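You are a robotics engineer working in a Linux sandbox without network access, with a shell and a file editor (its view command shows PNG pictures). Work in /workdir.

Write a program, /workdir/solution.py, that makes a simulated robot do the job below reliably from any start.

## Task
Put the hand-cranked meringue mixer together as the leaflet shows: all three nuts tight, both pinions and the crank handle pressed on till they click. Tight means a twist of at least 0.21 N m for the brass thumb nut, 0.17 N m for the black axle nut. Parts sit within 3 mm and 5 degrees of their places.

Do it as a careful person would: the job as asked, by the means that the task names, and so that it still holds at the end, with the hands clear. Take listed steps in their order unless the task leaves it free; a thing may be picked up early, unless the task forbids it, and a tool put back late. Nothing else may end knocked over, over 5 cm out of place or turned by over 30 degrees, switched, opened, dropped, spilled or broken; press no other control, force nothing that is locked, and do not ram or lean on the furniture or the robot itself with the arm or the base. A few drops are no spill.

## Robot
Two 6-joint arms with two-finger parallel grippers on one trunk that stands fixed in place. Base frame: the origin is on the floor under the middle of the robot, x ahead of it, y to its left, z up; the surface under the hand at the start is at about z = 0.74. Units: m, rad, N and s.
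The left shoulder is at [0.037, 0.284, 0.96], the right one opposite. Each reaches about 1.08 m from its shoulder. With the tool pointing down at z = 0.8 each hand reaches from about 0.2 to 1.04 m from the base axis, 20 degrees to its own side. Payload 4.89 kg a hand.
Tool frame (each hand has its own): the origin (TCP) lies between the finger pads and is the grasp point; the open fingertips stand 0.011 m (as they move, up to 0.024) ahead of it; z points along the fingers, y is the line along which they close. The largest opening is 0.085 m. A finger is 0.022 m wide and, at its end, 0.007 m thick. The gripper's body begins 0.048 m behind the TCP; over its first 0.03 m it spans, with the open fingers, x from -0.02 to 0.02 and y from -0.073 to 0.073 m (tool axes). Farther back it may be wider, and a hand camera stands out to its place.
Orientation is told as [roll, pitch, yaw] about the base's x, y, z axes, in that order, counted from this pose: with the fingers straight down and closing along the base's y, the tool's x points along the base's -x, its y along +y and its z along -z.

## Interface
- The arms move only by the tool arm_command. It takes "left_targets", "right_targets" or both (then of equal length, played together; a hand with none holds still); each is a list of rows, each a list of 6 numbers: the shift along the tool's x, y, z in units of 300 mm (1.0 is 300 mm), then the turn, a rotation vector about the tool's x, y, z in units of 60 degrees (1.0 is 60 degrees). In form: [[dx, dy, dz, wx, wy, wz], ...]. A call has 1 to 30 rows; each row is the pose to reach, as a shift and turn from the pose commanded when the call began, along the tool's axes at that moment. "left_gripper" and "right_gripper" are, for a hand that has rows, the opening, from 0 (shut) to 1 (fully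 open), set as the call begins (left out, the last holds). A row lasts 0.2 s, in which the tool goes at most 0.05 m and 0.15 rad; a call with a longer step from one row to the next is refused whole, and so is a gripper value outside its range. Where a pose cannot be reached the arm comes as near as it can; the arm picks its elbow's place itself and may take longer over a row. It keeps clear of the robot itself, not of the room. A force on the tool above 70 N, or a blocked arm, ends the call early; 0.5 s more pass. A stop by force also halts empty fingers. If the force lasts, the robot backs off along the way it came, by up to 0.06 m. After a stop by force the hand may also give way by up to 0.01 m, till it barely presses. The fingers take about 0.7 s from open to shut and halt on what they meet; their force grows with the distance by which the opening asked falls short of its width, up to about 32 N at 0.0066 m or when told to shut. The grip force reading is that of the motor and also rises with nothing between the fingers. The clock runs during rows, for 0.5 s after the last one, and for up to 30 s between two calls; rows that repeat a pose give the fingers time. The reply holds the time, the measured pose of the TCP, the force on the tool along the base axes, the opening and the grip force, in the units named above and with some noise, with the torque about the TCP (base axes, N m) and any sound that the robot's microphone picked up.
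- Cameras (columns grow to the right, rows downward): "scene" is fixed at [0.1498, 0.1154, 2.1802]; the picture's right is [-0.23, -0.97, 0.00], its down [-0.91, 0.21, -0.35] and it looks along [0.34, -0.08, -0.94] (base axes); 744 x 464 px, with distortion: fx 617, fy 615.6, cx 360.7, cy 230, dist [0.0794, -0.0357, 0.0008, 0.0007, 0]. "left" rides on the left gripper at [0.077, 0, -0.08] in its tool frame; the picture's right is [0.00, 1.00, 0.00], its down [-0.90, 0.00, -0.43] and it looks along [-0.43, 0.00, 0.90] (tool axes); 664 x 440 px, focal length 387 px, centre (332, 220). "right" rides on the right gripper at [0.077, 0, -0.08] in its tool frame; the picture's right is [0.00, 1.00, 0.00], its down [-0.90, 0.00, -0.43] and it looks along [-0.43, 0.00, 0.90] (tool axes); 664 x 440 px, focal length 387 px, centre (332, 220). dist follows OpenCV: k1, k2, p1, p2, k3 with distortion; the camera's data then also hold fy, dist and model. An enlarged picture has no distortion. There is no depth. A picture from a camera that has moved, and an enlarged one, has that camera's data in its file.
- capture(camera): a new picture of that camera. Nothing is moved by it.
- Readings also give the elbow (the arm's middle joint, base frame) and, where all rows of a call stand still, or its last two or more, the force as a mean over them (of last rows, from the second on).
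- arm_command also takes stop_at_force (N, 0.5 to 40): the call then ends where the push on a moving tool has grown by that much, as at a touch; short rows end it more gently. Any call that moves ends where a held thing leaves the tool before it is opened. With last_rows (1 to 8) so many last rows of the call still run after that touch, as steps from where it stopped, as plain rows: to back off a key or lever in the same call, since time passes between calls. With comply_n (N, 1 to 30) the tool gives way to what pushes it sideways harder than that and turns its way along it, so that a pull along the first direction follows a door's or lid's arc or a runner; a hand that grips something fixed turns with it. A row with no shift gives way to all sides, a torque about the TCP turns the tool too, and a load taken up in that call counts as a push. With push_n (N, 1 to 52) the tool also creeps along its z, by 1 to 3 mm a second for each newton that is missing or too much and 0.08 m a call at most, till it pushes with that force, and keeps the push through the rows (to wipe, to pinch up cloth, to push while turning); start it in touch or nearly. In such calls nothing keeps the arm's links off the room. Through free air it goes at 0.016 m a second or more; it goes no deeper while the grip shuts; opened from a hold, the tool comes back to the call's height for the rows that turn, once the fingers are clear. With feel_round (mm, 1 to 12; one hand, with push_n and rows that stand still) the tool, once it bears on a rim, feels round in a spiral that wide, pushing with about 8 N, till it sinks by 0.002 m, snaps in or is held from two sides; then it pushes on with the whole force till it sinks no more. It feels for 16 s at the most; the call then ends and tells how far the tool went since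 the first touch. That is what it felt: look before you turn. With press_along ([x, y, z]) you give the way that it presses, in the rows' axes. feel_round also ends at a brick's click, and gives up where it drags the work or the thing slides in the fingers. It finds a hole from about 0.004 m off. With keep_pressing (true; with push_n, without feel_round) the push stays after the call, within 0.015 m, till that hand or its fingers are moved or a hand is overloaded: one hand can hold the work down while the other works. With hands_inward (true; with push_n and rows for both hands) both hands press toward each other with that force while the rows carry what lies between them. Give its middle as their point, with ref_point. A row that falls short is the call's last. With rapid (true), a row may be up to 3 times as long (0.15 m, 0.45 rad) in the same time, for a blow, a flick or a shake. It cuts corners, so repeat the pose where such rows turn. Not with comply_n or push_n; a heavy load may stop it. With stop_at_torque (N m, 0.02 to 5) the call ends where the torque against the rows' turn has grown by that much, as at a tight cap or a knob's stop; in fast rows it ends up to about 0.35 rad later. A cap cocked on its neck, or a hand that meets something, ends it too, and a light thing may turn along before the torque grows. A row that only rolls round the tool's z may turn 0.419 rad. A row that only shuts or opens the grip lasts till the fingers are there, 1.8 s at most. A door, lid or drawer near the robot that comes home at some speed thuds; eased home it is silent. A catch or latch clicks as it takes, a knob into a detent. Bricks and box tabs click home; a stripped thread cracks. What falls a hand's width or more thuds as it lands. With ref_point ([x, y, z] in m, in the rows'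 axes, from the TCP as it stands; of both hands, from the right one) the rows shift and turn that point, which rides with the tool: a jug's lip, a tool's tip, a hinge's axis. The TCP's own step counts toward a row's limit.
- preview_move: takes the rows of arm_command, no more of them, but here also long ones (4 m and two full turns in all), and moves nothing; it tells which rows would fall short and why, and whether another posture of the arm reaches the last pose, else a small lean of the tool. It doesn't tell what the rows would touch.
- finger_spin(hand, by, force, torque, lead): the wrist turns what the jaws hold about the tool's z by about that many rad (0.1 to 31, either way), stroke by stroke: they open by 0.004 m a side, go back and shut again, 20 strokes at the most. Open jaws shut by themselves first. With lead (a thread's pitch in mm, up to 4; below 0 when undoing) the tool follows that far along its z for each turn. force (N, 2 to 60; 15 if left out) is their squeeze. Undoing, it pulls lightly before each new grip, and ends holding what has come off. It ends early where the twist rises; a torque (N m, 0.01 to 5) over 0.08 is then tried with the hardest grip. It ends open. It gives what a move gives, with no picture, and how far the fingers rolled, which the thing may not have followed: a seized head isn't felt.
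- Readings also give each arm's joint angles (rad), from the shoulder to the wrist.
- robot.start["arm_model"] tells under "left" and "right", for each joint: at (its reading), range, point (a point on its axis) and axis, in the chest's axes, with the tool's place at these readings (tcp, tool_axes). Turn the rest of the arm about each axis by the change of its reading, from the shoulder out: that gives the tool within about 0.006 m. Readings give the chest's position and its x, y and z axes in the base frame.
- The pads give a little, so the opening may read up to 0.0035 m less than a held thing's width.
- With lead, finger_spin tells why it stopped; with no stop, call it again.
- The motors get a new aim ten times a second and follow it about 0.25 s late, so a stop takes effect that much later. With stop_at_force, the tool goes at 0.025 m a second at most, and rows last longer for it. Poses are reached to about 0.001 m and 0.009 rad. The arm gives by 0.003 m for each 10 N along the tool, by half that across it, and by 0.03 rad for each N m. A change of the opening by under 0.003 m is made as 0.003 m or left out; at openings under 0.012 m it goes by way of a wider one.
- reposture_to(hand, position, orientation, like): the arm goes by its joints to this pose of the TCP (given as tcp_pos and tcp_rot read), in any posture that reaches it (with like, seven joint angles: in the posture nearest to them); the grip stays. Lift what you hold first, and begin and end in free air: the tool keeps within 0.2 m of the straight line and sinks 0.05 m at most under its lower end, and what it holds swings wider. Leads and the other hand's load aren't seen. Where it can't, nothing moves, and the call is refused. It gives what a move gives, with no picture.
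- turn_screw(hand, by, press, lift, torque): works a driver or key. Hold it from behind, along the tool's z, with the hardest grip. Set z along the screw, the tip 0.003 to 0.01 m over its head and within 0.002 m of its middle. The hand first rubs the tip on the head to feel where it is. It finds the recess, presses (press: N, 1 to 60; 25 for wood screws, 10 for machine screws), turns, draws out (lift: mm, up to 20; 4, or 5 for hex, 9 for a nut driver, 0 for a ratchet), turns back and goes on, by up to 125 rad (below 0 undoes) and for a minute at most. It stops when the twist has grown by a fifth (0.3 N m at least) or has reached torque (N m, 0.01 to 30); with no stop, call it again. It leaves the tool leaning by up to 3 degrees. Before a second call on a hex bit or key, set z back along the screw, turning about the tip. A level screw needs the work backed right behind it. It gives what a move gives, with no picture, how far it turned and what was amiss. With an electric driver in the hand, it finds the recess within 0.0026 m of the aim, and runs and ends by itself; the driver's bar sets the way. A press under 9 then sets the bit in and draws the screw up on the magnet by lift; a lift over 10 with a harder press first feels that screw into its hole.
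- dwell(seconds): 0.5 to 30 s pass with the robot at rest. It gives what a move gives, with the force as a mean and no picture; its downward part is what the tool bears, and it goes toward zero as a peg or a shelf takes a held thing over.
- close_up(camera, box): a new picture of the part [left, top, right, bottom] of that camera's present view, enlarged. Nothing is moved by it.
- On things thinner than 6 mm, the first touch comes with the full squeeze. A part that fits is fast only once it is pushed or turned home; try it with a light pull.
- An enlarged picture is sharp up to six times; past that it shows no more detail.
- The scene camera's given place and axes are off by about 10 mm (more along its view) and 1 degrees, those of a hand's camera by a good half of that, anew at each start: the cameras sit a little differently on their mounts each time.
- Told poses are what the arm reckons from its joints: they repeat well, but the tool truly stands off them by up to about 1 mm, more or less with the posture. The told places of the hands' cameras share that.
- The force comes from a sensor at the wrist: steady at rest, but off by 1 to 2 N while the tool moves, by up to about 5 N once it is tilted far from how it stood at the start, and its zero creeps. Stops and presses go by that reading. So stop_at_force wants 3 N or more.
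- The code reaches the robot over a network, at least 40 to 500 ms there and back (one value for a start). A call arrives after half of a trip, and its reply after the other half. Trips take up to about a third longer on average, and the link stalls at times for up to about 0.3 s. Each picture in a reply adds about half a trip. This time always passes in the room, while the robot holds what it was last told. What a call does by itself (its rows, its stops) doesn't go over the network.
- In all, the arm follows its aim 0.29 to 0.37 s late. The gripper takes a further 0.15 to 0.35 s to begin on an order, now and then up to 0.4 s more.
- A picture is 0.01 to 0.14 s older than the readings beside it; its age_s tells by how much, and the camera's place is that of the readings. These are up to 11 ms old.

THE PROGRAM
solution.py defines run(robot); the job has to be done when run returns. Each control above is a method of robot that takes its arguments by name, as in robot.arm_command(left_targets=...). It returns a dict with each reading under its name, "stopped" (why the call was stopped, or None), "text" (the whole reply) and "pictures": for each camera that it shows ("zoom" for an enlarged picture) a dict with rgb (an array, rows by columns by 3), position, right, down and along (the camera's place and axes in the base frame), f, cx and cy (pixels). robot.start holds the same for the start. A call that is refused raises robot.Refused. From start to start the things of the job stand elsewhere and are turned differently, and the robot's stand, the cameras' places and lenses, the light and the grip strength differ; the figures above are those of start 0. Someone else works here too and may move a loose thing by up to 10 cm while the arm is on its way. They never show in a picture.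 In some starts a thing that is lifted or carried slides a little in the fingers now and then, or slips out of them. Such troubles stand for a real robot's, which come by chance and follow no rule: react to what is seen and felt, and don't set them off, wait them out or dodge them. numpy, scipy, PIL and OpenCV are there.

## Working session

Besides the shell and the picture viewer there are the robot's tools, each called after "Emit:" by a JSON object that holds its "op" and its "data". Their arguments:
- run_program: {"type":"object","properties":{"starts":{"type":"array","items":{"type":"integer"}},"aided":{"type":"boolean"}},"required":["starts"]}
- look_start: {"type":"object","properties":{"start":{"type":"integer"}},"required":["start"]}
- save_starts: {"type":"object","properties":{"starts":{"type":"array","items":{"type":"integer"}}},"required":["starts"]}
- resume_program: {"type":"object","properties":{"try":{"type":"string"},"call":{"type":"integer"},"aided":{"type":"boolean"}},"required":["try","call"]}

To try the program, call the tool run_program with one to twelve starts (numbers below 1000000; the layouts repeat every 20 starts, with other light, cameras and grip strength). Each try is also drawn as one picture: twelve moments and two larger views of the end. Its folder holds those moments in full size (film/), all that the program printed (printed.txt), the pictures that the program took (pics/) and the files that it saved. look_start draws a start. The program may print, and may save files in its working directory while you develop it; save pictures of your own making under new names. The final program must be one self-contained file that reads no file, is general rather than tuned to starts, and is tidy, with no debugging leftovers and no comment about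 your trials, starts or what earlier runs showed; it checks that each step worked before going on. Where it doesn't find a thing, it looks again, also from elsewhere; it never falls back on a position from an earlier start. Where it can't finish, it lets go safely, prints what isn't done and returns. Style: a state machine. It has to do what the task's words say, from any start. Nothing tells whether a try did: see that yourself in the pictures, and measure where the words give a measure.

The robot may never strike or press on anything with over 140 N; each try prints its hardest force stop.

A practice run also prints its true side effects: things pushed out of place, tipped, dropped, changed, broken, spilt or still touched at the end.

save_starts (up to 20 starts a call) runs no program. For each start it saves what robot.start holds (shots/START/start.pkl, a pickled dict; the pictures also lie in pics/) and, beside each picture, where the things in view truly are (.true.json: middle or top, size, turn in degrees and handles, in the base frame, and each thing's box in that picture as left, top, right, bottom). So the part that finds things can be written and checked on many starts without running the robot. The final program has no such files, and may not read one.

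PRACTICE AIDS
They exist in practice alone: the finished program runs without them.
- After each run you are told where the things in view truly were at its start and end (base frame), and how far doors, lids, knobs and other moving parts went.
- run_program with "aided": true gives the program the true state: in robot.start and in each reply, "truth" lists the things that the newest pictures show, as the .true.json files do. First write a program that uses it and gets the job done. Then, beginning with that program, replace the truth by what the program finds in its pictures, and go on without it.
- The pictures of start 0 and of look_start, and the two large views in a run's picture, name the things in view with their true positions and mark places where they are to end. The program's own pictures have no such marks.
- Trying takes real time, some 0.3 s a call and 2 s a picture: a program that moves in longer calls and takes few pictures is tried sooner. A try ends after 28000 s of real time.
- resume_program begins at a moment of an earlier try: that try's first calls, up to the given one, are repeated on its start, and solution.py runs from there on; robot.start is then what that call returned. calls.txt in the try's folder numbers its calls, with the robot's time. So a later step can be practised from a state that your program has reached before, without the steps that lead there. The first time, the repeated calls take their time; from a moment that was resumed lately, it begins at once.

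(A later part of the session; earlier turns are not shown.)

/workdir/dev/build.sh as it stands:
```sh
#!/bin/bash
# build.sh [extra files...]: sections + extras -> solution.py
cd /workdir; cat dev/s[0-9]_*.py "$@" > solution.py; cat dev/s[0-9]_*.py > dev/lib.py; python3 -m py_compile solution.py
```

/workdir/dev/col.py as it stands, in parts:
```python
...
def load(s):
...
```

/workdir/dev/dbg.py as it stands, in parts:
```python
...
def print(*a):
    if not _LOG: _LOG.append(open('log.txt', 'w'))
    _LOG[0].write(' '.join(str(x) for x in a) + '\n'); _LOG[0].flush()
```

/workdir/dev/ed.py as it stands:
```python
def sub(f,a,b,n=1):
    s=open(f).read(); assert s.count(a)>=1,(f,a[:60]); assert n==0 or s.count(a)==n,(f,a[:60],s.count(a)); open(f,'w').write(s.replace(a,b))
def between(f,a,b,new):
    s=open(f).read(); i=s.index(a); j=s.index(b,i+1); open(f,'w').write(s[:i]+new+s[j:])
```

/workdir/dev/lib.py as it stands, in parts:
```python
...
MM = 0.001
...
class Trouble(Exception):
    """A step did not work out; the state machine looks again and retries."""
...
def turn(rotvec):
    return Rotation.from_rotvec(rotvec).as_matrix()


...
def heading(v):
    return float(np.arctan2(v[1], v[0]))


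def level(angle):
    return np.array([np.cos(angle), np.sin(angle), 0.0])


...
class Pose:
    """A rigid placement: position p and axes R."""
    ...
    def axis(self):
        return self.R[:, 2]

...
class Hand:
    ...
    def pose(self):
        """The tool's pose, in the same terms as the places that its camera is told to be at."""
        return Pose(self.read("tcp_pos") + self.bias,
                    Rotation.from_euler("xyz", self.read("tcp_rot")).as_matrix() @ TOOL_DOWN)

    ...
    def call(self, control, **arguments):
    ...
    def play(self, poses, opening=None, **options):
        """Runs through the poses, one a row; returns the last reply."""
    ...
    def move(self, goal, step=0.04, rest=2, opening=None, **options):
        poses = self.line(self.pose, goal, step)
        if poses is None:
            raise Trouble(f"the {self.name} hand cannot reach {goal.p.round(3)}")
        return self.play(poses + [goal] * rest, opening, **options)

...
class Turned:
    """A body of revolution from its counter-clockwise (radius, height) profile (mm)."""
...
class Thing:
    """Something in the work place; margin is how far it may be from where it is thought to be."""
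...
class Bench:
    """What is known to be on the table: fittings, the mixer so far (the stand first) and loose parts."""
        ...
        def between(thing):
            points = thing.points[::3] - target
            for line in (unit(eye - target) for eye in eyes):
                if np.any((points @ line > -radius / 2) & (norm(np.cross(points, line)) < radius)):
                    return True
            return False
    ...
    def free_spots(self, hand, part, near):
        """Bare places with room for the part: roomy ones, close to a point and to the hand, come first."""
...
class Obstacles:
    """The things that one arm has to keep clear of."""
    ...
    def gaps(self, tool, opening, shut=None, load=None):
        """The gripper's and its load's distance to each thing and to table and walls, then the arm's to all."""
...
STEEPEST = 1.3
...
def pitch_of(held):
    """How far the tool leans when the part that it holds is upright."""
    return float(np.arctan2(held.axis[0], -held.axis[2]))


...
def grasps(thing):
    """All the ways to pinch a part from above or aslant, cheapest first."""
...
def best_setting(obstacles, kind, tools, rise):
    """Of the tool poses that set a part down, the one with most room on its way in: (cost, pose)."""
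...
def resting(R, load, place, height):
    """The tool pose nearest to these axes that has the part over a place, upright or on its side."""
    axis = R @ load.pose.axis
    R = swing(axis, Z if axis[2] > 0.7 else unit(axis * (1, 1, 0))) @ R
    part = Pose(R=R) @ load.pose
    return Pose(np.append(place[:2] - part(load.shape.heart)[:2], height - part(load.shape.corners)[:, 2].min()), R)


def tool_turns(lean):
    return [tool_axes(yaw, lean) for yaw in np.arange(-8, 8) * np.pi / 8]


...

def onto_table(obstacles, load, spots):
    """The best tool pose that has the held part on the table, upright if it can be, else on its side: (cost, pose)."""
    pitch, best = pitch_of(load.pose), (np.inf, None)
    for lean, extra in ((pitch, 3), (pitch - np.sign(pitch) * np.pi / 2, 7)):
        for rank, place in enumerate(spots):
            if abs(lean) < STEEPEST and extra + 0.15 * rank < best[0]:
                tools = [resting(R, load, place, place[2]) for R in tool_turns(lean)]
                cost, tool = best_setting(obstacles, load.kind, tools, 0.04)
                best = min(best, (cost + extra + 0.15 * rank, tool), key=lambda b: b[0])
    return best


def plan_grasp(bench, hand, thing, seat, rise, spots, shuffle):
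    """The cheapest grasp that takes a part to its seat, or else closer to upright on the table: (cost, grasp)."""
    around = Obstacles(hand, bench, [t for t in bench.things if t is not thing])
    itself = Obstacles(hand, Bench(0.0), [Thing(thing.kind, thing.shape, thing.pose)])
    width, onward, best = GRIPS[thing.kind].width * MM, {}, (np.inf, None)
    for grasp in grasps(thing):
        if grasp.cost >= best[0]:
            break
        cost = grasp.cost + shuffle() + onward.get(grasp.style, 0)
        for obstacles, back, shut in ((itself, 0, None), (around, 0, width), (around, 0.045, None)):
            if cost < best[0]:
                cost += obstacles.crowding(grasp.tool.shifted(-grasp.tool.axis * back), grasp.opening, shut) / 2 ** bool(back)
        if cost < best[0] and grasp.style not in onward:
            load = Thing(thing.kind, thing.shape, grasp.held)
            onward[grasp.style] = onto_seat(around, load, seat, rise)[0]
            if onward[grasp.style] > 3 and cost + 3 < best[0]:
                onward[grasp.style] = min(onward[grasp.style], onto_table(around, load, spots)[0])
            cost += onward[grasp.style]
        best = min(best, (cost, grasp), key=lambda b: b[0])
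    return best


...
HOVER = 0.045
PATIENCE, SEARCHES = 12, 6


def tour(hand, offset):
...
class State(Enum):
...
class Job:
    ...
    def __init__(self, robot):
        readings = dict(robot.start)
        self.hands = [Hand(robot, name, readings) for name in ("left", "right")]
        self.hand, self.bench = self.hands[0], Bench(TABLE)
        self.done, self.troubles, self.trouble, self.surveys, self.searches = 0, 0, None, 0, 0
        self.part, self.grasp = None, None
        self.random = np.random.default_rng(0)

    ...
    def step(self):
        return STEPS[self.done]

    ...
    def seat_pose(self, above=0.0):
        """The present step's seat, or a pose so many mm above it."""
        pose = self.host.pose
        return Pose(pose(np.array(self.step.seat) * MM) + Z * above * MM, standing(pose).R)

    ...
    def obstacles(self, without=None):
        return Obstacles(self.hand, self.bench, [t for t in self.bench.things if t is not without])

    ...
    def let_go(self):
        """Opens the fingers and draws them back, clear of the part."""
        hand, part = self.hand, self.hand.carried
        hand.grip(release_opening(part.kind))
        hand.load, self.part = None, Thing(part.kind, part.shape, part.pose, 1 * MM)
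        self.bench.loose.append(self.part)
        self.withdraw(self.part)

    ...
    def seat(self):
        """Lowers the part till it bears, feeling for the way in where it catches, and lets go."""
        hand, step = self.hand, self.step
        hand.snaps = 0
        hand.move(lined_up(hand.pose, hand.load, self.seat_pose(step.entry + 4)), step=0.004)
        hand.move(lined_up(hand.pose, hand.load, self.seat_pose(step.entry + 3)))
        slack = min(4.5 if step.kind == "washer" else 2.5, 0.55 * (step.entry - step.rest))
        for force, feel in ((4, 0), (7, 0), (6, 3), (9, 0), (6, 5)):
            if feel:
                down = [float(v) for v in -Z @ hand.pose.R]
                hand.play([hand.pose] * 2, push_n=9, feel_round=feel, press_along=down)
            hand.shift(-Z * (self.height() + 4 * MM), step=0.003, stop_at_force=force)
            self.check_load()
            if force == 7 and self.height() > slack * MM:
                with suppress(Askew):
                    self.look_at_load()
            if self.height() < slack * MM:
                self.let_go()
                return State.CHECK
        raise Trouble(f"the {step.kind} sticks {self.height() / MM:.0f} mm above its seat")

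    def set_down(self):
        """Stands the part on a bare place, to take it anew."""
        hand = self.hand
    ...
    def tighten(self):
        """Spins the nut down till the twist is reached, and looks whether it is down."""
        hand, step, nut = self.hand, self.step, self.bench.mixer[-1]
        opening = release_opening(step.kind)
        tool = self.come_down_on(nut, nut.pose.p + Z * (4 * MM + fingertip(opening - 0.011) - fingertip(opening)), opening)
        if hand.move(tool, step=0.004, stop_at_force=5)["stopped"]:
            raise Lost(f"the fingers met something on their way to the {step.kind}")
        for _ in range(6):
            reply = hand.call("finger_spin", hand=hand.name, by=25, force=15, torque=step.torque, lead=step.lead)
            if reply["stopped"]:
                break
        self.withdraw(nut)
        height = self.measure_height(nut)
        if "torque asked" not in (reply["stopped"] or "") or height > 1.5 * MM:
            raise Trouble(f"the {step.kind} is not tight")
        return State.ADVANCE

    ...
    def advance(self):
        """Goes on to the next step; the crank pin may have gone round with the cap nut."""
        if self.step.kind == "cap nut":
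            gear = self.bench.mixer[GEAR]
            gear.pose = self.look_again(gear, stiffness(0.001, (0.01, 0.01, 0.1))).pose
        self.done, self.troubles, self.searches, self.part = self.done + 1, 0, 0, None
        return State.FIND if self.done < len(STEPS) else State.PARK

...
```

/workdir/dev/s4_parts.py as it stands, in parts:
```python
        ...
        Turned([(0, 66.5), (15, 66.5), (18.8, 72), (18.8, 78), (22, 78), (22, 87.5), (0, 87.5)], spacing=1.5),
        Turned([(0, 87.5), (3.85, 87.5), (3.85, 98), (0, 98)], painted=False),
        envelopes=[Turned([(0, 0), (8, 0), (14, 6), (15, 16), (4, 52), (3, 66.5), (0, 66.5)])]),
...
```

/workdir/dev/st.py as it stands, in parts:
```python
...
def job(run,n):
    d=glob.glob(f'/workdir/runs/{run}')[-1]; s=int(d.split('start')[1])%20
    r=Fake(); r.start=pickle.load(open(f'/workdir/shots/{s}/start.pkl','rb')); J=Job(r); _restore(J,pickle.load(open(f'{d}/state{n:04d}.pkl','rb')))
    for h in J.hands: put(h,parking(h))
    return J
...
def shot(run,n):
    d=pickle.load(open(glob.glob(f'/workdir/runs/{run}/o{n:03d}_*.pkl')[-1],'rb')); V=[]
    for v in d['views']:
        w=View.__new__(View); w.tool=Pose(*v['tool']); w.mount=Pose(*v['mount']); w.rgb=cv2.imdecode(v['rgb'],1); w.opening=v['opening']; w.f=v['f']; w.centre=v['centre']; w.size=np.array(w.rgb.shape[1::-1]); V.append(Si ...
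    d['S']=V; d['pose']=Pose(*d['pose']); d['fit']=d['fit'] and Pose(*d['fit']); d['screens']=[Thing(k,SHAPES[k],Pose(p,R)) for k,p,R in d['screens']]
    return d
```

```bash
cd /workdir/dev && python3 - <<'EOF'
from ed import *
sub('s4_parts.py','Turned([(0, 87.5), (3.85, 87.5), (3.85, 98), (0, 98)], painted=False)','Turned([(0, 87.8), (3.95, 87.8), (3.95, 97.6), (3.6, 98.2), (0, 98.2)], painted=False)')
EOF
./build.sh; cd ..; grep -B9 -A12 '!!' runs/014_start54/log.txt | cut -c1-210 | grep -v "^\[.*RECOVER\|Trying" | tail -24; echo; grep -B7 -A6 '!!' runs/014_start41/log.txt | cut -c1-190 | grep -v "RECOVER\|Trying\|SURVEY"; echo;  grep -B3 -A6 '!!' runs/014_start56/log.txt | cut -c1-250 | head -12
```

```text
    #210 arm_command {'stop_at_force': 5} p=[535.1, -330.7, 776.5] F=[0.4, -1.7, 0.4] o=0.0431  
    o037_hand_thumbnut s=0.90 c=0.90 n=131 d=[0.3, 0.0, -0.7] r=[-0.1, 0.2, 3.2] heart=[0.6, -0.0, 20.1] pitch=-0.2 o=0.0267
[658s #213] CARRY thumb nut (4) right
--
    o050_ref_bridge s=0.86 c=0.88 n=226 d=[0.2, 0.0, 0.1] r=[-0.0, -0.0, 0.1]
[897s #255] SEAT beater (5) right
    #258 arm_command {'stop_at_force': 4} p=[581.7, 4.4, 891.0] F=[0.6, -1.2, -0.2] o=0.0081 stopped in row 27 (right hand): the force on the tool changed by as mu  load=[0.4, 0.2, 6.1]
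    #259 arm_command {'stop_at_force': 7} p=[581.7, 4.4, 885.3] F=[0.8, -1.1, 1.7] o=0.0081 stopped in row 5 (right hand): the force on the tool changed by as muc  load=[0.5, 0.2, 0.4]
[913s #261] CHECK beater (5) right
    o051_ref_beater s=0.81 c=0.93 n=205 d=[0.5, -0.2, 0.6] r=[-0.1, 0.0, 0.0]
[913s #262] ADVANCE beater (5) right
[913s #262] FIND beater (6) right
    o052_find_beater s=0.64 c=0.92 n=400 at=[740.2, -140.5, 853.3] tilt=179 d=[-1.3, -0.5, 10.2]
  !! Lost there is no room to grasp the beater
[937s #268] SURVEY beater (6) right
    table 0.7406 [[0.2, -0.76], [0.99, 0.72]] [[0.0, 0.1, -0.0], [-0.0, 0.2, 0.4]] stand [577.7, -20.0, 740.6] -7.6 [('gear', [524.5, -429.6]), ('beater', [740.6, -140.6]), ('handle', [728.4, -456.6]), ('pinion
[1013s #309] FIND beater (6) left
    o054_find_beater s=0.74 c=0.93 n=426 at=[740.7, -140.9, 790.4] tilt=0 d=[-0.2, -0.2, 1.1]
    grasp right pitch=0 lean=0 yaw=45 h=[92.0, 5.2] o=0.022 cpu=3
[1051s #315] PICK beater (6) right
    o056_ref_beater s=0.77 c=0.94 n=209 d=[-0.2, 0.0, 0.8] r=[0.0, 0.4, -0.0]
    #320 arm_command {'stop_at_force': 5} p=[740.5, -140.7, 852.1] F=[-0.4, -1.2, 1.3] o=0.0217  
    o057_hand_beater s=0.78 c=0.77 n=97 d=[0.3, -0.1, -0.9] r=[0.0, 0.7, 0.0] heart=[0.4, -0.0, 33.9] pitch=-0.4 o=0.0081
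[1069s #323] CARRY beater (6) right

[261s #115] FIND thumb nut (3) left
    o022_find_thumbnut s=0.91 c=0.76 n=377 at=[518.8, -293.7, 751.9] tilt=46 d=[0.0, 0.4, 0.1]
    o024_find_thumbnut s=0.87 c=0.88 n=404 at=[546.0, -346.2, 755.9] tilt=0 d=[-0.3, -0.2, 0.6]
    grasp right pitch=0 lean=0 yaw=-0 h=[10.7, 6.0] o=0.043000000000000003 cpu=5
[276s #123] PICK thumb nut (3) right
    o026_ref_thumbnut s=0.91 c=0.87 n=197 d=[-0.6, 0.1, 0.5] r=[0.1, 0.3, 0.1]
    #128 arm_command {'stop_at_force': 5} p=[545.4, -345.5, 777.2] F=[-0.1, 0.4, 0.1] o=0.0432  
  !! Trouble the fingers did not shut on the thumb nut as they should
[297s #131] FIND thumb nut (3) right
    o027_find_thumbnut s=0.26 c=0.00 n=424 at=[539.3, -338.7, 748.1] tilt=67 d=[-6.6, 7.2, -7.5]
  !! Lost the thumb nut is not where it was
    table 0.7393 [[0.2, -0.78], [1.03, 0.65]] [[-0.2, 0.1, -0.1], [-0.3, 0.1, 0.2]] stand [616.9, -69.0, 739.3] 1.5 [('gear', [823.6, -389.0]), ('beater', [554.3, -227.9]), ('beater', [706.1
[378s #178] FIND thumb nut (3) left
    o029_find_thumbnut s=0.89 c=0.91 n=386 at=[518.7, -293.5, 751.9] tilt=46 d=[-0.2, -0.0, 0.4]
--
    grasp right pitch=0 lean=0 yaw=-0 h=[9.2, 5.5] o=0.037 cpu=6
[1046s #338] PICK pinion (8) right
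    o074_ref_pinion s=0.97 c=0.85 n=273 d=[-0.1, -0.0, 0.3] r=[0.1, 0.0, 0.0]
    #343 arm_command {'stop_at_force': 5} p=[615.1, -342.7, 776.5] F=[-0.5, -0.5, 0.7] o=0.037  
    o075_hand_pinion s=0.96 c=0.79 n=200 d=[0.2, 0.0, -0.2] r=[-0.2, 0.3, 0.1] heart=[0.3, 0.0, 21.1] pitch=-0.0 o=0.0228
[1067s #346] CARRY pinion (8) right
    #347 arm_command {} p=[579.7, -308.0, 806.2] F=[-0.6, -0.2, 0.5] o=0.0 stopped in row 4 (right hand): the held thing left the tool; the comma  load=[-38.8, -215.4, -82.2]
  !! Lost the pinion slipped out of the fingers
    table 0.7413 [[0.2, -0.78], [1.03, 0.65]] [[-0.2, 0.1, -0.1], [-0.3, 0.1, 0.2]] stand [616.2, -69.3, 741.3] 1.8 [('gear', [824.2, -389.3]), ('handle', [735.5, -447.1]), ('pinion', [605.5
[1137s #385] FIND pinion (8) left
    o076_find_pinion s=0.90 c=0.82 n=554 at=[605.4, -330.6, 755.3] tilt=0 d=[-0.1, 0.2, 0.4]

[1164s #373] FIND pinion (8) right
    o099_find_washer s=0.71 c=0.69 n=283 at=[705.3, -217.0, 760.1] tilt=0 d=[9.3, -1.7, 0.7]
    o101_find_pinion s=0.38 c=0.70 n=551 at=[712.3, -264.1, 759.8] tilt=48 d=[7.3, -2.9, 4.3]
  !! Lost the pinion is not where it was
[1174s #380] RECOVER pinion (8) right
Trying again: the pinion is not where it was.
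[1180s #381] SURVEY pinion (8) right
    table 0.7393 [[0.2, -0.72], [1.04, 0.77]] [[-0.1, -0.1, -0.2], [-0.1, 0.1, 0.3]] stand [605.9, 30.0, 739.3] 0.2 [('gear', [596.0, -380.8]), ('handle', [872.6, -401.5]), ('pinion', [713.6, -262.6]), ('cap nut', [773.6, -399.2]), ('spacer', [614.5,
[1250s #420] FIND pinion (8) left
    o103_find_washer s=0.72 c=0.66 n=284 at=[705.1, -216.9, 760.0] tilt=0 d=[0.2, -0.2, -0.1]
--
    #554 arm_command {'push_n': 9, 'feel_round': 5} p=[655.1, 29.5, 923.3] F=[1.0, 0.3, 0.2] o=0.0235 stopped in row 2 (right hand): it sank and bears again, or is held fro  load=[-1.1, -0.1, 2.6]
```

```bash
cd /workdir/dev && cat > a.py <<'EOF'
from ed import *
between('s7_plan.py','def onto_table(','def plan_grasp','''def onto_table(obstacles, load, spots):
    """The best tool pose that has the held part on the table, upright if it can be, else on its side: (cost, pose).

    The top of a lying part must not point away from the arm, whose wrist cannot roll far enough to stand it up then.
    """
    pitch, best = pitch_of(load.pose), (np.inf, None)
    for lean, extra in ((pitch, 3), (pitch - np.sign(pitch) * np.pi / 2, 7)):
        for rank, place in enumerate(spots):
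            if abs(lean) < STEEPEST and extra + 0.15 * rank < best[0]:
                away = level(heading(place - obstacles.hand.linkage.base))
                tools = [resting(R, load, place, place[2]) for R in tool_turns(lean) if R @ load.pose.axis @ away < 0.4]
                cost, tool = best_setting(obstacles, load.kind, tools, 0.04)
                best = min(best, (cost + extra + 0.15 * rank, tool), key=lambda b: b[0])
    return best


''')
sub('s8_job.py','''        self.let_go()
        return State.FIND
''','''        self.let_go()
        self.set_downs += 1
        if self.set_downs > 3:
            raise Trouble(f"the {self.part.kind} is still not in a grasp that seats it")
        return State.FIND
''')
sub('s8_job.py','''        self.done, self.troubles, self.trouble, self.surveys, self.searches = 0, 0, None, 0, 0
        self.part, self.grasp = None, None
''','''        self.done = self.surveys = self.troubles = self.searches = self.set_downs = 0
        self.part = self.grasp = self.trouble = None
''')
sub('s8_job.py','''        self.done, self.troubles, self.searches, self.part = self.done + 1, 0, 0, None
''','''        self.done, self.part = self.done + 1, None
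        self.troubles = self.searches = self.set_downs = 0
''')
sub('s8_job.py','''        for _ in range(6):
            reply = hand.call("finger_spin", hand=hand.name, by=25, force=15, torque=step.torque, lead=step.lead)
            if reply["stopped"]:
                break
''','''        thread = nut.pose.p[2] - self.seat_pose().p[2]
        for calls in range(1, 7):
            reply = hand.call("finger_spin", hand=hand.name, by=25, force=15, torque=step.torque, lead=step.lead)
            if reply["stopped"]:
                break
            sunk = min(calls * TURNS_A_CALL * step.lead * MM, thread)
            hand.move(Pose(tool.p - Z * sunk, hand.pose.R), step=0.004, stop_at_force=5)
''')
sub('s8_job.py','PATIENCE, SEARCHES = 12, 6\n','PATIENCE, SEARCHES = 12, 6\nTURNS_A_CALL = 2.7\n')
sub('s8_job.py','''                hand.play([hand.pose] * 2, push_n=9, feel_round=feel, press_along=down)
''','''                felt = hand.play([hand.pose] * 2, push_n=9, feel_round=feel, press_along=down)["stopped"] or ""
                slack += 1.5 * ("two sides" in felt)
''')
EOF
python3 a.py; ./build.sh; grep -h "feel_round" ../runs/01[034]_*/log.txt | cut -c1-220 | sed 's/p=.* o=/o=/' | head -20
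cat > a.py <<'EOF'
from st import *
import lib
J=job('014_start69',714); B=J.bench
d=shot('014_start69',141); part=[t for t in B.loose if t.kind=='cap nut'][0]; part.pose=d['fit']; J.part=part
print(part.pose.axis.round(2), J.hands[0].linkage.roll_limit)
for hand in J.hands[::-1]:
    t0=time.time(); spots=B.free_spots(hand,part,part.heart)
    c,g=plan_grasp(B,hand,part,J.seat_pose(J.step.rest+1.5),J.step.entry*MM,spots,lambda:0)
    print(hand.name,c,time.time()-t0,np.round(spots,2).tolist())
    if g:
        c2,t=onto_table(Obstacles(hand,B,[t for t in B.things if t is not part]),Thing(part.kind,part.shape,g.held),spots)
        print(np.degrees(g.style[0]),c2,t.p.round(3),(t@g.held).axis.round(2))
EOF
python3 a.py
```

```text
    #178 arm_command {'push_n': 9, 'feel_round': 3} o=0.0288 stopped in row 2 (right hand): it sank and bears again, or is held fro  load=[-1.3, -0.2, -1.5]
    #91 arm_command {'push_n': 9, 'feel_round': 3} o=0.0044   load=[0.2, 0.2, 1.7]
    #145 arm_command {'push_n': 9, 'feel_round': 3} o=0.0268 stopped in row 2 (right hand): it sank and bears again, or is held fro  load=[-0.6, -0.4, 2.0]
    #181 arm_command {'push_n': 9, 'feel_round': 3} o=0.0268 stopped in row 2 (right hand): it sank and bears again, or is held fro  load=[0.9, 0.5, 0.5]
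    #91 arm_command {'push_n': 9, 'feel_round': 3} o=0.0048   load=[-1.1, 1.7, 1.6]
    #308 arm_command {'push_n': 9, 'feel_round': 3} o=0.0081   load=[0.6, -3.0, -0.9]
    #551 arm_command {'push_n': 9, 'feel_round': 3} o=0.0235 stopped in row 2 (right hand): it sank and bears again, or is held fro  load=[-1.1, -0.1, 2.6]
    #554 arm_command {'push_n': 9, 'feel_round': 5} o=0.0235 stopped in row 2 (right hand): it sank and bears again, or is held fro  load=[-1.1, -0.1, 2.6]
    #565 arm_command {'push_n': 9, 'feel_round': 3} o=0.0235 stopped in row 2 (right hand): it sank and bears again, or is held fro  load=[-0.4, 0.1, 1.3]
    #568 arm_command {'push_n': 9, 'feel_round': 5} o=0.0235 stopped in row 2 (right hand): it sank and bears again, or is held fro  load=[-0.3, 0.2, 1.3]
    #141 arm_command {'push_n': 9, 'feel_round': 3} o=0.0268 stopped in row 2 (right hand): it sank and bears again, or is held fro  load=[-3.2, -0.1, -0.5]
    #178 arm_command {'push_n': 9, 'feel_round': 3} o=0.0268 stopped in row 2 (right hand): it sank and bears again, or is held fro  load=[-2.7, 0.3, -1.1]
    #246 arm_command {'push_n': 9, 'feel_round': 3} o=0.0079 stopped in row 2 (right hand): it sank and bears again, or is held fro  load=[0.3, -1.7, -0.6]
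    #139 arm_command {'push_n': 9, 'feel_round': 3} o=0.0289 stopped in row 2 (right hand): it sank and bears again, or is held fro  load=[-1.2, 1.5, -2.1]
[1.   0.   0.06] 3.05433
right 10.09378470236108 33.64955973625183 [[0.61, -0.25, 0.75], [0.57, -0.31, 0.75], [0.57, -0.19, 0.75], [0.48, -0.24, 0.74], [0.48, -0.32, 0.74], [0.65, -0.19, 0.75]]
-81.0 7.2143046286207335 [ 0.608 -0.248  0.782] [ 0.38 -0.92  0.  ]
left 9.998491516050297 2.479976177215576 [[0.61, -0.25, 0.75], [0.57, -0.19, 0.75], [0.48, -0.18, 0.74], [0.65, -0.19, 0.75], [0.57, -0.31, 0.75], [0.48, -0.26, 0.74]]
-81.0 7.119011442309949 [ 0.608 -0.248  0.782] [0.92 0.38 0.  ]
```

```bash
cd /workdir/dev && cat > a.py <<'EOF'
from st import *
import lib
J=job('014_start69',714); B=J.bench
d=shot('014_start69',141); part=[t for t in B.loose if t.kind=='cap nut'][0]; part.pose=d['fit']; J.part=part
for hand in J.hands:
  for yaw in (0,0.5,1.0,1.6,3.1):
    p=Thing(part.kind,part.shape,Pose(part.pose.p,turn(Z*yaw)@part.pose.R))
    around=Obstacles(hand,B,[t for t in B.things if t is not part]); itself=Obstacles(hand,Bench(0.0),[p]); spots=B.free_spots(hand,part,part.heart)
    out=[]
    for g in grasps(p):
        if 0.9<g.style[0]<1.3:
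            a=around.gaps(g.tool,g.opening,0.025); b=itself.gaps(g.tool,g.opening)
            out.append((min(a.min(),b.min()),round(np.degrees(g.style[0])),np.round(np.array(g.style[1:3])*1000,1).tolist(),int(a.argmin())-len(a),round(a.min()*1000,1),round(b.min()*1000,1),g))
    out.sort(key=lambda o:-o[0]); o=out[0]; print(hand.name,yaw,len(out),sum(o[0]>3e-4 for o in out),o[1:-1],onto_table(around,Thing(p.kind,p.shape,o[-1].held),spots)[0])
EOF
python3 a.py; cd ..; for r in 013_start47 014_start69 014_start52; do grep -B6 -A3 "feel_round': 3" runs/$r/log.txt | grep -v "went since" | cut -c1-190 | sed 's/stopped in row.*  load/ load/' | head -22; echo; done
```

```text
left 0 138 0 (72, [8.2, 3.0], -19, np.float64(-0.3), np.float64(3.6)) 7.429234384598038
left 0.5 138 32 (72, [12.5, 3.0], -19, np.float64(4.8), np.float64(7.1)) 7.476167955924463
left 1.0 138 46 (72, [12.5, 3.0], -19, np.float64(4.8), np.float64(7.1)) 7.476167955924463
left 1.6 138 46 (72, [12.5, 3.0], -19, np.float64(4.9), np.float64(7.1)) 7.476167955924463
left 3.1 138 0 (72, [12.5, 3.0], -19, np.float64(-0.0), np.float64(3.6)) 7.418548634667625
right 0 138 0 (72, [8.2, 3.0], -19, np.float64(-0.3), np.float64(3.6)) 7.333904533448542
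right 0.5 138 46 (72, [12.5, 3.0], -19, np.float64(4.8), np.float64(7.1)) 7.363710945311632
right 1.0 138 46 (72, [12.5, 3.0], -19, np.float64(4.8), np.float64(7.1)) 7.363710945311632
right 1.6 138 46 (72, [12.5, 3.0], -19, np.float64(4.9), np.float64(7.1)) 7.363710945311632
right 3.1 138 46 (72, [12.5, 3.0], -19, np.float64(4.8), np.float64(7.1)) 7.363710945311632

    o028_hand_thumbnut s=0.91 c=0.82 n=159 d=[-0.4, 0.4, 0.3] r=[0.7, -0.2, 0.0] heart=[0.2, 0.4, 21.9] pitch=-0.2 o=0.0289
    o029_ref_stand s=0.39 c=0.72 n=88 d=[-0.0, 1.1, -0.0] r=[-0.0, -0.0, -0.0]
[312s #133] SEAT thumb nut (3) right
    #136 arm_command {'stop_at_force': 4} p=[609.6, -47.9, 890.4] F=[0.5, 0.2, 0.8] o=0.0289  load=[1.0, -0.6, 3.0]
    #137 arm_command {'stop_at_force': 7} p=[609.5, -47.9, 890.4] F=[0.2, 0.2, 1.0] o=0.0289  load=[0.9, -0.6, 3.0]
    o030_hand_thumbnut s=0.91 c=0.83 n=157 d=[-0.4, 0.4, 0.2] r=[0.4, 0.2, -29.6] heart=[0.3, 0.4, 21.8] pitch=-0.3 o=0.0289
    #139 arm_command {'push_n': 9, 'feel_round': 3} p=[607.9, -45.6, 885.3] F=[0.8, 0.0, 0.9] o=0.0289  load=[-1.2, 1.5
    #140 arm_command {'stop_at_force': 6} p=[607.9, -45.6, 885.3] F=[0.2, -0.4, 4.4] o=0.0289   load=[-1.1, 1.5, -2.1]
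[333s #142] CHECK thumb nut (3) right

    o014_hand_bowl s=0.82 c=0.73 n=79 d=[-0.8, -0.3, 0.1] r=[-0.3, -0.9, 0.3] heart=[-0.9, 59.6, 43.6] pitch=0.8 o=0.0048
    o015_ref_stand s=0.60 c=0.85 n=136 d=[-0.1, 0.2, -0.0] r=[0.0, -0.0, 0.0]
[210s #85] SEAT bowl (1) left
    #88 arm_command {'stop_at_force': 4} p=[537.8, -75.2, 849.6] F=[-0.1, 0.0, -1.8] o=0.0048  load=[-0.0, 0.4, 6.3]
    #89 arm_command {'stop_at_force': 7} p=[537.0, -75.2, 845.3] F=[0.2, -0.1, -0.6] o=0.0048  load=[-0.2, 1.2, 2.7]
    o016_hand_bowl s=0.80 c=0.64 n=77 d=[-0.7, -0.6, 0.2] r=[-0.3, -0.8, 0.3] heart=[-0.7, 59.3, 43.8] pitch=0.7 o=0.0048
    #91 arm_command {'push_n': 9, 'feel_round': 3} p=[534.9, -75.9, 842.9] F=[1.4, -2.4, 6.4] o=0.0048   load=[-1.1, 1.7, 1.6]
    #92 arm_command {'stop_at_force': 6} p=[535.8, -75.5, 843.2] F=[0.1, 0.1, -0.4] o=0.0048  load=[-1.1, 2.4, 1.9]
[239s #94] CHECK bowl (1) left
```

```bash
cd /workdir && for r in runs/014_* runs/013_start4[057] runs/013_start55; do echo "$(basename $r): $(awk '/SEAT (ring|bowl)/{c=1;printf "%s ",$4} /ADVANCE/{c=0} c&&/load=/{l=$0; sub(/.*load=/,"",l); printf "L%s ",l} c&&/_ref_/{printf "chk %s%s%s ",$5,$6,$7}' $r/log.txt)"; done | cut -c1-260; ls runs/014_start69 | grep -v "^o\|^state" 
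```

```text
014_start41: ring L[0.1, -0.1, 0.1] chk d=[0.4,-0.2,0.2] bowl L[-0.1, 0.4, 0.5] chk d=[-0.1,0.2,-1.6] 
014_start52: ring L[0.1, -0.0, 1.2] chk d=[-0.1,0.4,0.9] bowl L[-0.0, 0.4, 6.3] L[-0.2, 1.2, 2.7] L[-1.1, 1.7, 1.6] L[-1.1, 2.4, 1.9] chk d=[-0.7,0.1,-0.8] 
014_start54: ring L[0.6, 0.3, 0.4] chk d=[-0.4,0.3,0.2] bowl L[-0.2, -0.2, -0.7] chk d=[-0.2,-0.7,0.1] 
014_start56: ring L[-0.6, 0.1, 0.6] chk d=[-0.8,0.1,0.2] bowl L[-0.8, -0.9, 1.9] chk d=[-0.3,-0.1,-1.9] chk d=[-0.3,0.1,-0.0] chk d=[-0.0,-0.0,-0.1] bowl L[1.2, 1.1, 0.0] chk d=[-0.3,-0.6,-1.6] 
014_start57: ring L[-0.5, -0.4, 0.6] chk d=[-0.4,-0.3,-0.1] bowl L[0.1, -0.6, 4.7] L[0.6, -1.1, 1.9] chk d=[0.8,0.7,-0.4] 
014_start62: ring L[0.1, -0.3, 1.6] chk d=[0.2,-0.5,1.3] bowl L[0.1, 1.5, -1.0] chk d=[0.1,-0.5,-0.2] 
014_start69: ring L[0.8, -1.1, -0.4] chk d=[1.1,-0.8,-1.6] bowl L[1.0, -0.9, 0.3] chk d=[0.8,0.6,-1.6] 
013_start40: ring L[0.3, 0.6, 1.3] chk d=[0.4,-0.3,1.0] bowl L[1.1, 0.2, -0.2] chk d=[0.8,0.4,0.7] 
013_start45: ring L[-0.4, -0.5, -1.1] chk d=[-0.2,-0.5,-1.5] bowl L[1.2, 0.1, -2.0] chk d=[0.6,-0.8,-1.4] 
013_start47: ring L[-0.7, 0.1, 0.6] chk d=[-0.4,-0.4,0.8] bowl L[-0.2, -0.1, 6.4] L[0.4, 0.9, 1.5] chk d=[-0.5,-0.8,0.2] 
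013_start55: ring L[-0.8, -0.4, 1.8] chk d=[-0.7,-0.4,1.4] bowl L[1.1, -1.4, -0.5] chk d=[0.5,0.4,-0.2] 
calls.txt
film
film.png
log.txt
pics
printed.txt
solution.py
```

```bash
cd /workdir && grep -h -B3 "slipped out of the fingers$" runs/01[034]_*/log.txt | grep "left the tool\|slipped\|^\[" | grep -v "^Try" | cut -c1-200 | sed 's/F=.*o=/o=/; s/the held thing.*load/load/' | head -40; python3 - <<'EOF'
import json,glob
f=glob.glob('/workdir/shots/9/**/*.true.json',recursive=True)[0]; d=json.load(open(f)); print(str(d)[:700])
EOF
```

```text
[1628s #471] SET_DOWN handle (13) right
    #473 arm_command {'stop_at_force': 7} p=[380.9, -140.3, 838.0] o=0.0 stopped in row 2 (right hand): load=[-259.6, -110.3, -95.9]
  !! Lost the handle slipped out of the fingers
[1862s #555] SET_DOWN handle (13) right
    #556 arm_command {} p=[399.9, -220.3, 874.0] o=0.0 stopped in row 7 (right hand): load=[-259.1, -190.5, -52.6]
  !! Lost the handle slipped out of the fingers
[199s #82] CARRY bowl (1) left
    #83 arm_command {} p=[520.9, 358.4, 968.6] o=0.0 stopped in row 6 (left hand): load=[-89.4, 390.8, 119.7]
  !! Lost the bowl slipped out of the fingers
[1203s #423] SET_DOWN spacer (9) right
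    #424 arm_command {} p=[419.3, -159.9, 938.7] o=0.0 stopped in row 15 (right hand): load=[-237.2, -185.4, 60.9]
  !! Lost the spacer slipped out of the fingers
[1067s #346] CARRY pinion (8) right
    #347 arm_command {} p=[579.7, -308.0, 806.2] o=0.0 stopped in row 4 (right hand): load=[-38.8, -215.4, -82.2]
  !! Lost the pinion slipped out of the fingers
    #157 arm_command {} p=[534.4, -329.9, 804.9] o=0.0 stopped in row 7 (right hand): load=[-54.1, -396.2, -78.8]
  !! Lost the thumb nut slipped out of the fingers
    #165 arm_command {} p=[578.4, -164.5, 806.8] o=0.0 stopped in row 7 (right hand): load=[-35.2, -290.6, -80.4]
  !! Lost the thumb nut slipped out of the fingers
    #257 arm_command {} p=[764.7, -242.5, 896.9] o=0.0 stopped in row 6 (right hand): load=[152.7, -308.4, 11.3]
  !! Lost the beater slipped out of the fingers
[1520s #526] CARRY spacer (9) right
    #527 arm_command {} p=[697.2, -154.3, 833.5] o=0.0 stopped in row 11 (right hand): load=[39.3, -193.6, -47.6]
  !! Lost the spacer slipped out of the fingers
    #1372 arm_command {} p=[606.8, -248.3, 809.8] o=0.0 stopped in row 6 (right hand): load=[-58.0, -286.6, -107.1]
  !! Lost the cap nut slipped out of the fingers
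{'time_s': 0.0, 'things': [{'name': 'beater stand', 'centre': [0.611, 0.039, 0.801], 'size': [0.21, 0.125, 0.122], 'yaw': -92.0, 'tilt': 0, 'foot_top_z': [0.74, 0.862], 'box': [300, 168, 417, 264]}, {'name': 'bowl ring', 'centre': [0.596, 0.232, 0.757], 'size': [0.102, 0.102, 0.016], 'yaw': 89.0, 'tilt': 0, 'foot_top_z': [0.749, 0.765], 'box': [246, 158, 296, 207]}, {'name': 'copper bowl', 'centre': [0.511, 0.417, 0.785], 'size': [0.122, 0.122, 0.076], 'yaw': -106.0, 'tilt': 11, 'foot_top_z': [0.733, 0.837], 'box': [140, 161, 195, 208]}, {'name': 'bridge', 'centre': [0.748, 0.304, 0.786], 'size': [0.204, 0.088, 0.056], 'yaw': -91.0, 'tilt': 0, 'foot_top_z': [0.758, 0.814], 'box': [222, 80, 3
```

```bash
cd /workdir && ls dev runs | head -100 && wc -l dev/s*.py
```

```text
dev:
a.py
b.py
base.py
build.sh
c.py
col.py
dbg.py
ed.py
geo.py
lib.py
mont.py
old1
old2
old3
ov.py
s0_head.py
s1_arm.py
s2_cam.py
s3_shape.py
s4_parts.py
s5_fit.py
s6_find.py
s7_plan.py
s8_job.py
st.py
t_b.py
t_cal.py
t_col.py
t_lib.py
t_m1.py
t_m2.py
t_m3.py
t_res19.py
t_w.py
trace.py
x_cal.py
x_cal2.py
x_cal3.py
x_col.py
x_find.py
x_geo.py
x_hand.py
x_id.py
x_plan.py
x_stock.py

runs:
002_start0
003_start0
004_start0
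005_start19
006_start19
007_start19
008_start20
008_start21
008_start22
008_start23
009_start24
009_start25
009_start26
009_start27
009_start29
009_start30
009_start32
009_start33
009_start34
009_start35
009_start36
009_start37
010_start28
010_start31
010_start39
010_start50
011_start50
012_start28
012_start39
012_start50
013_start40
013_start42
013_start45
013_start47
013_start49
013_start55
014_start41
014_start52
014_start54
014_start56
014_start57
014_start62
014_start69
   108 dev/s0_head.py
   180 dev/s1_arm.py
    98 dev/s2_cam.py
   167 dev/s3_shape.py
    52 dev/s4_parts.py
   148 dev/s5_fit.py
   316 dev/s6_find.py
   527 dev/s7_plan.py
   515 dev/s8_job.py
    20 dev/st.py
  2131 total
```

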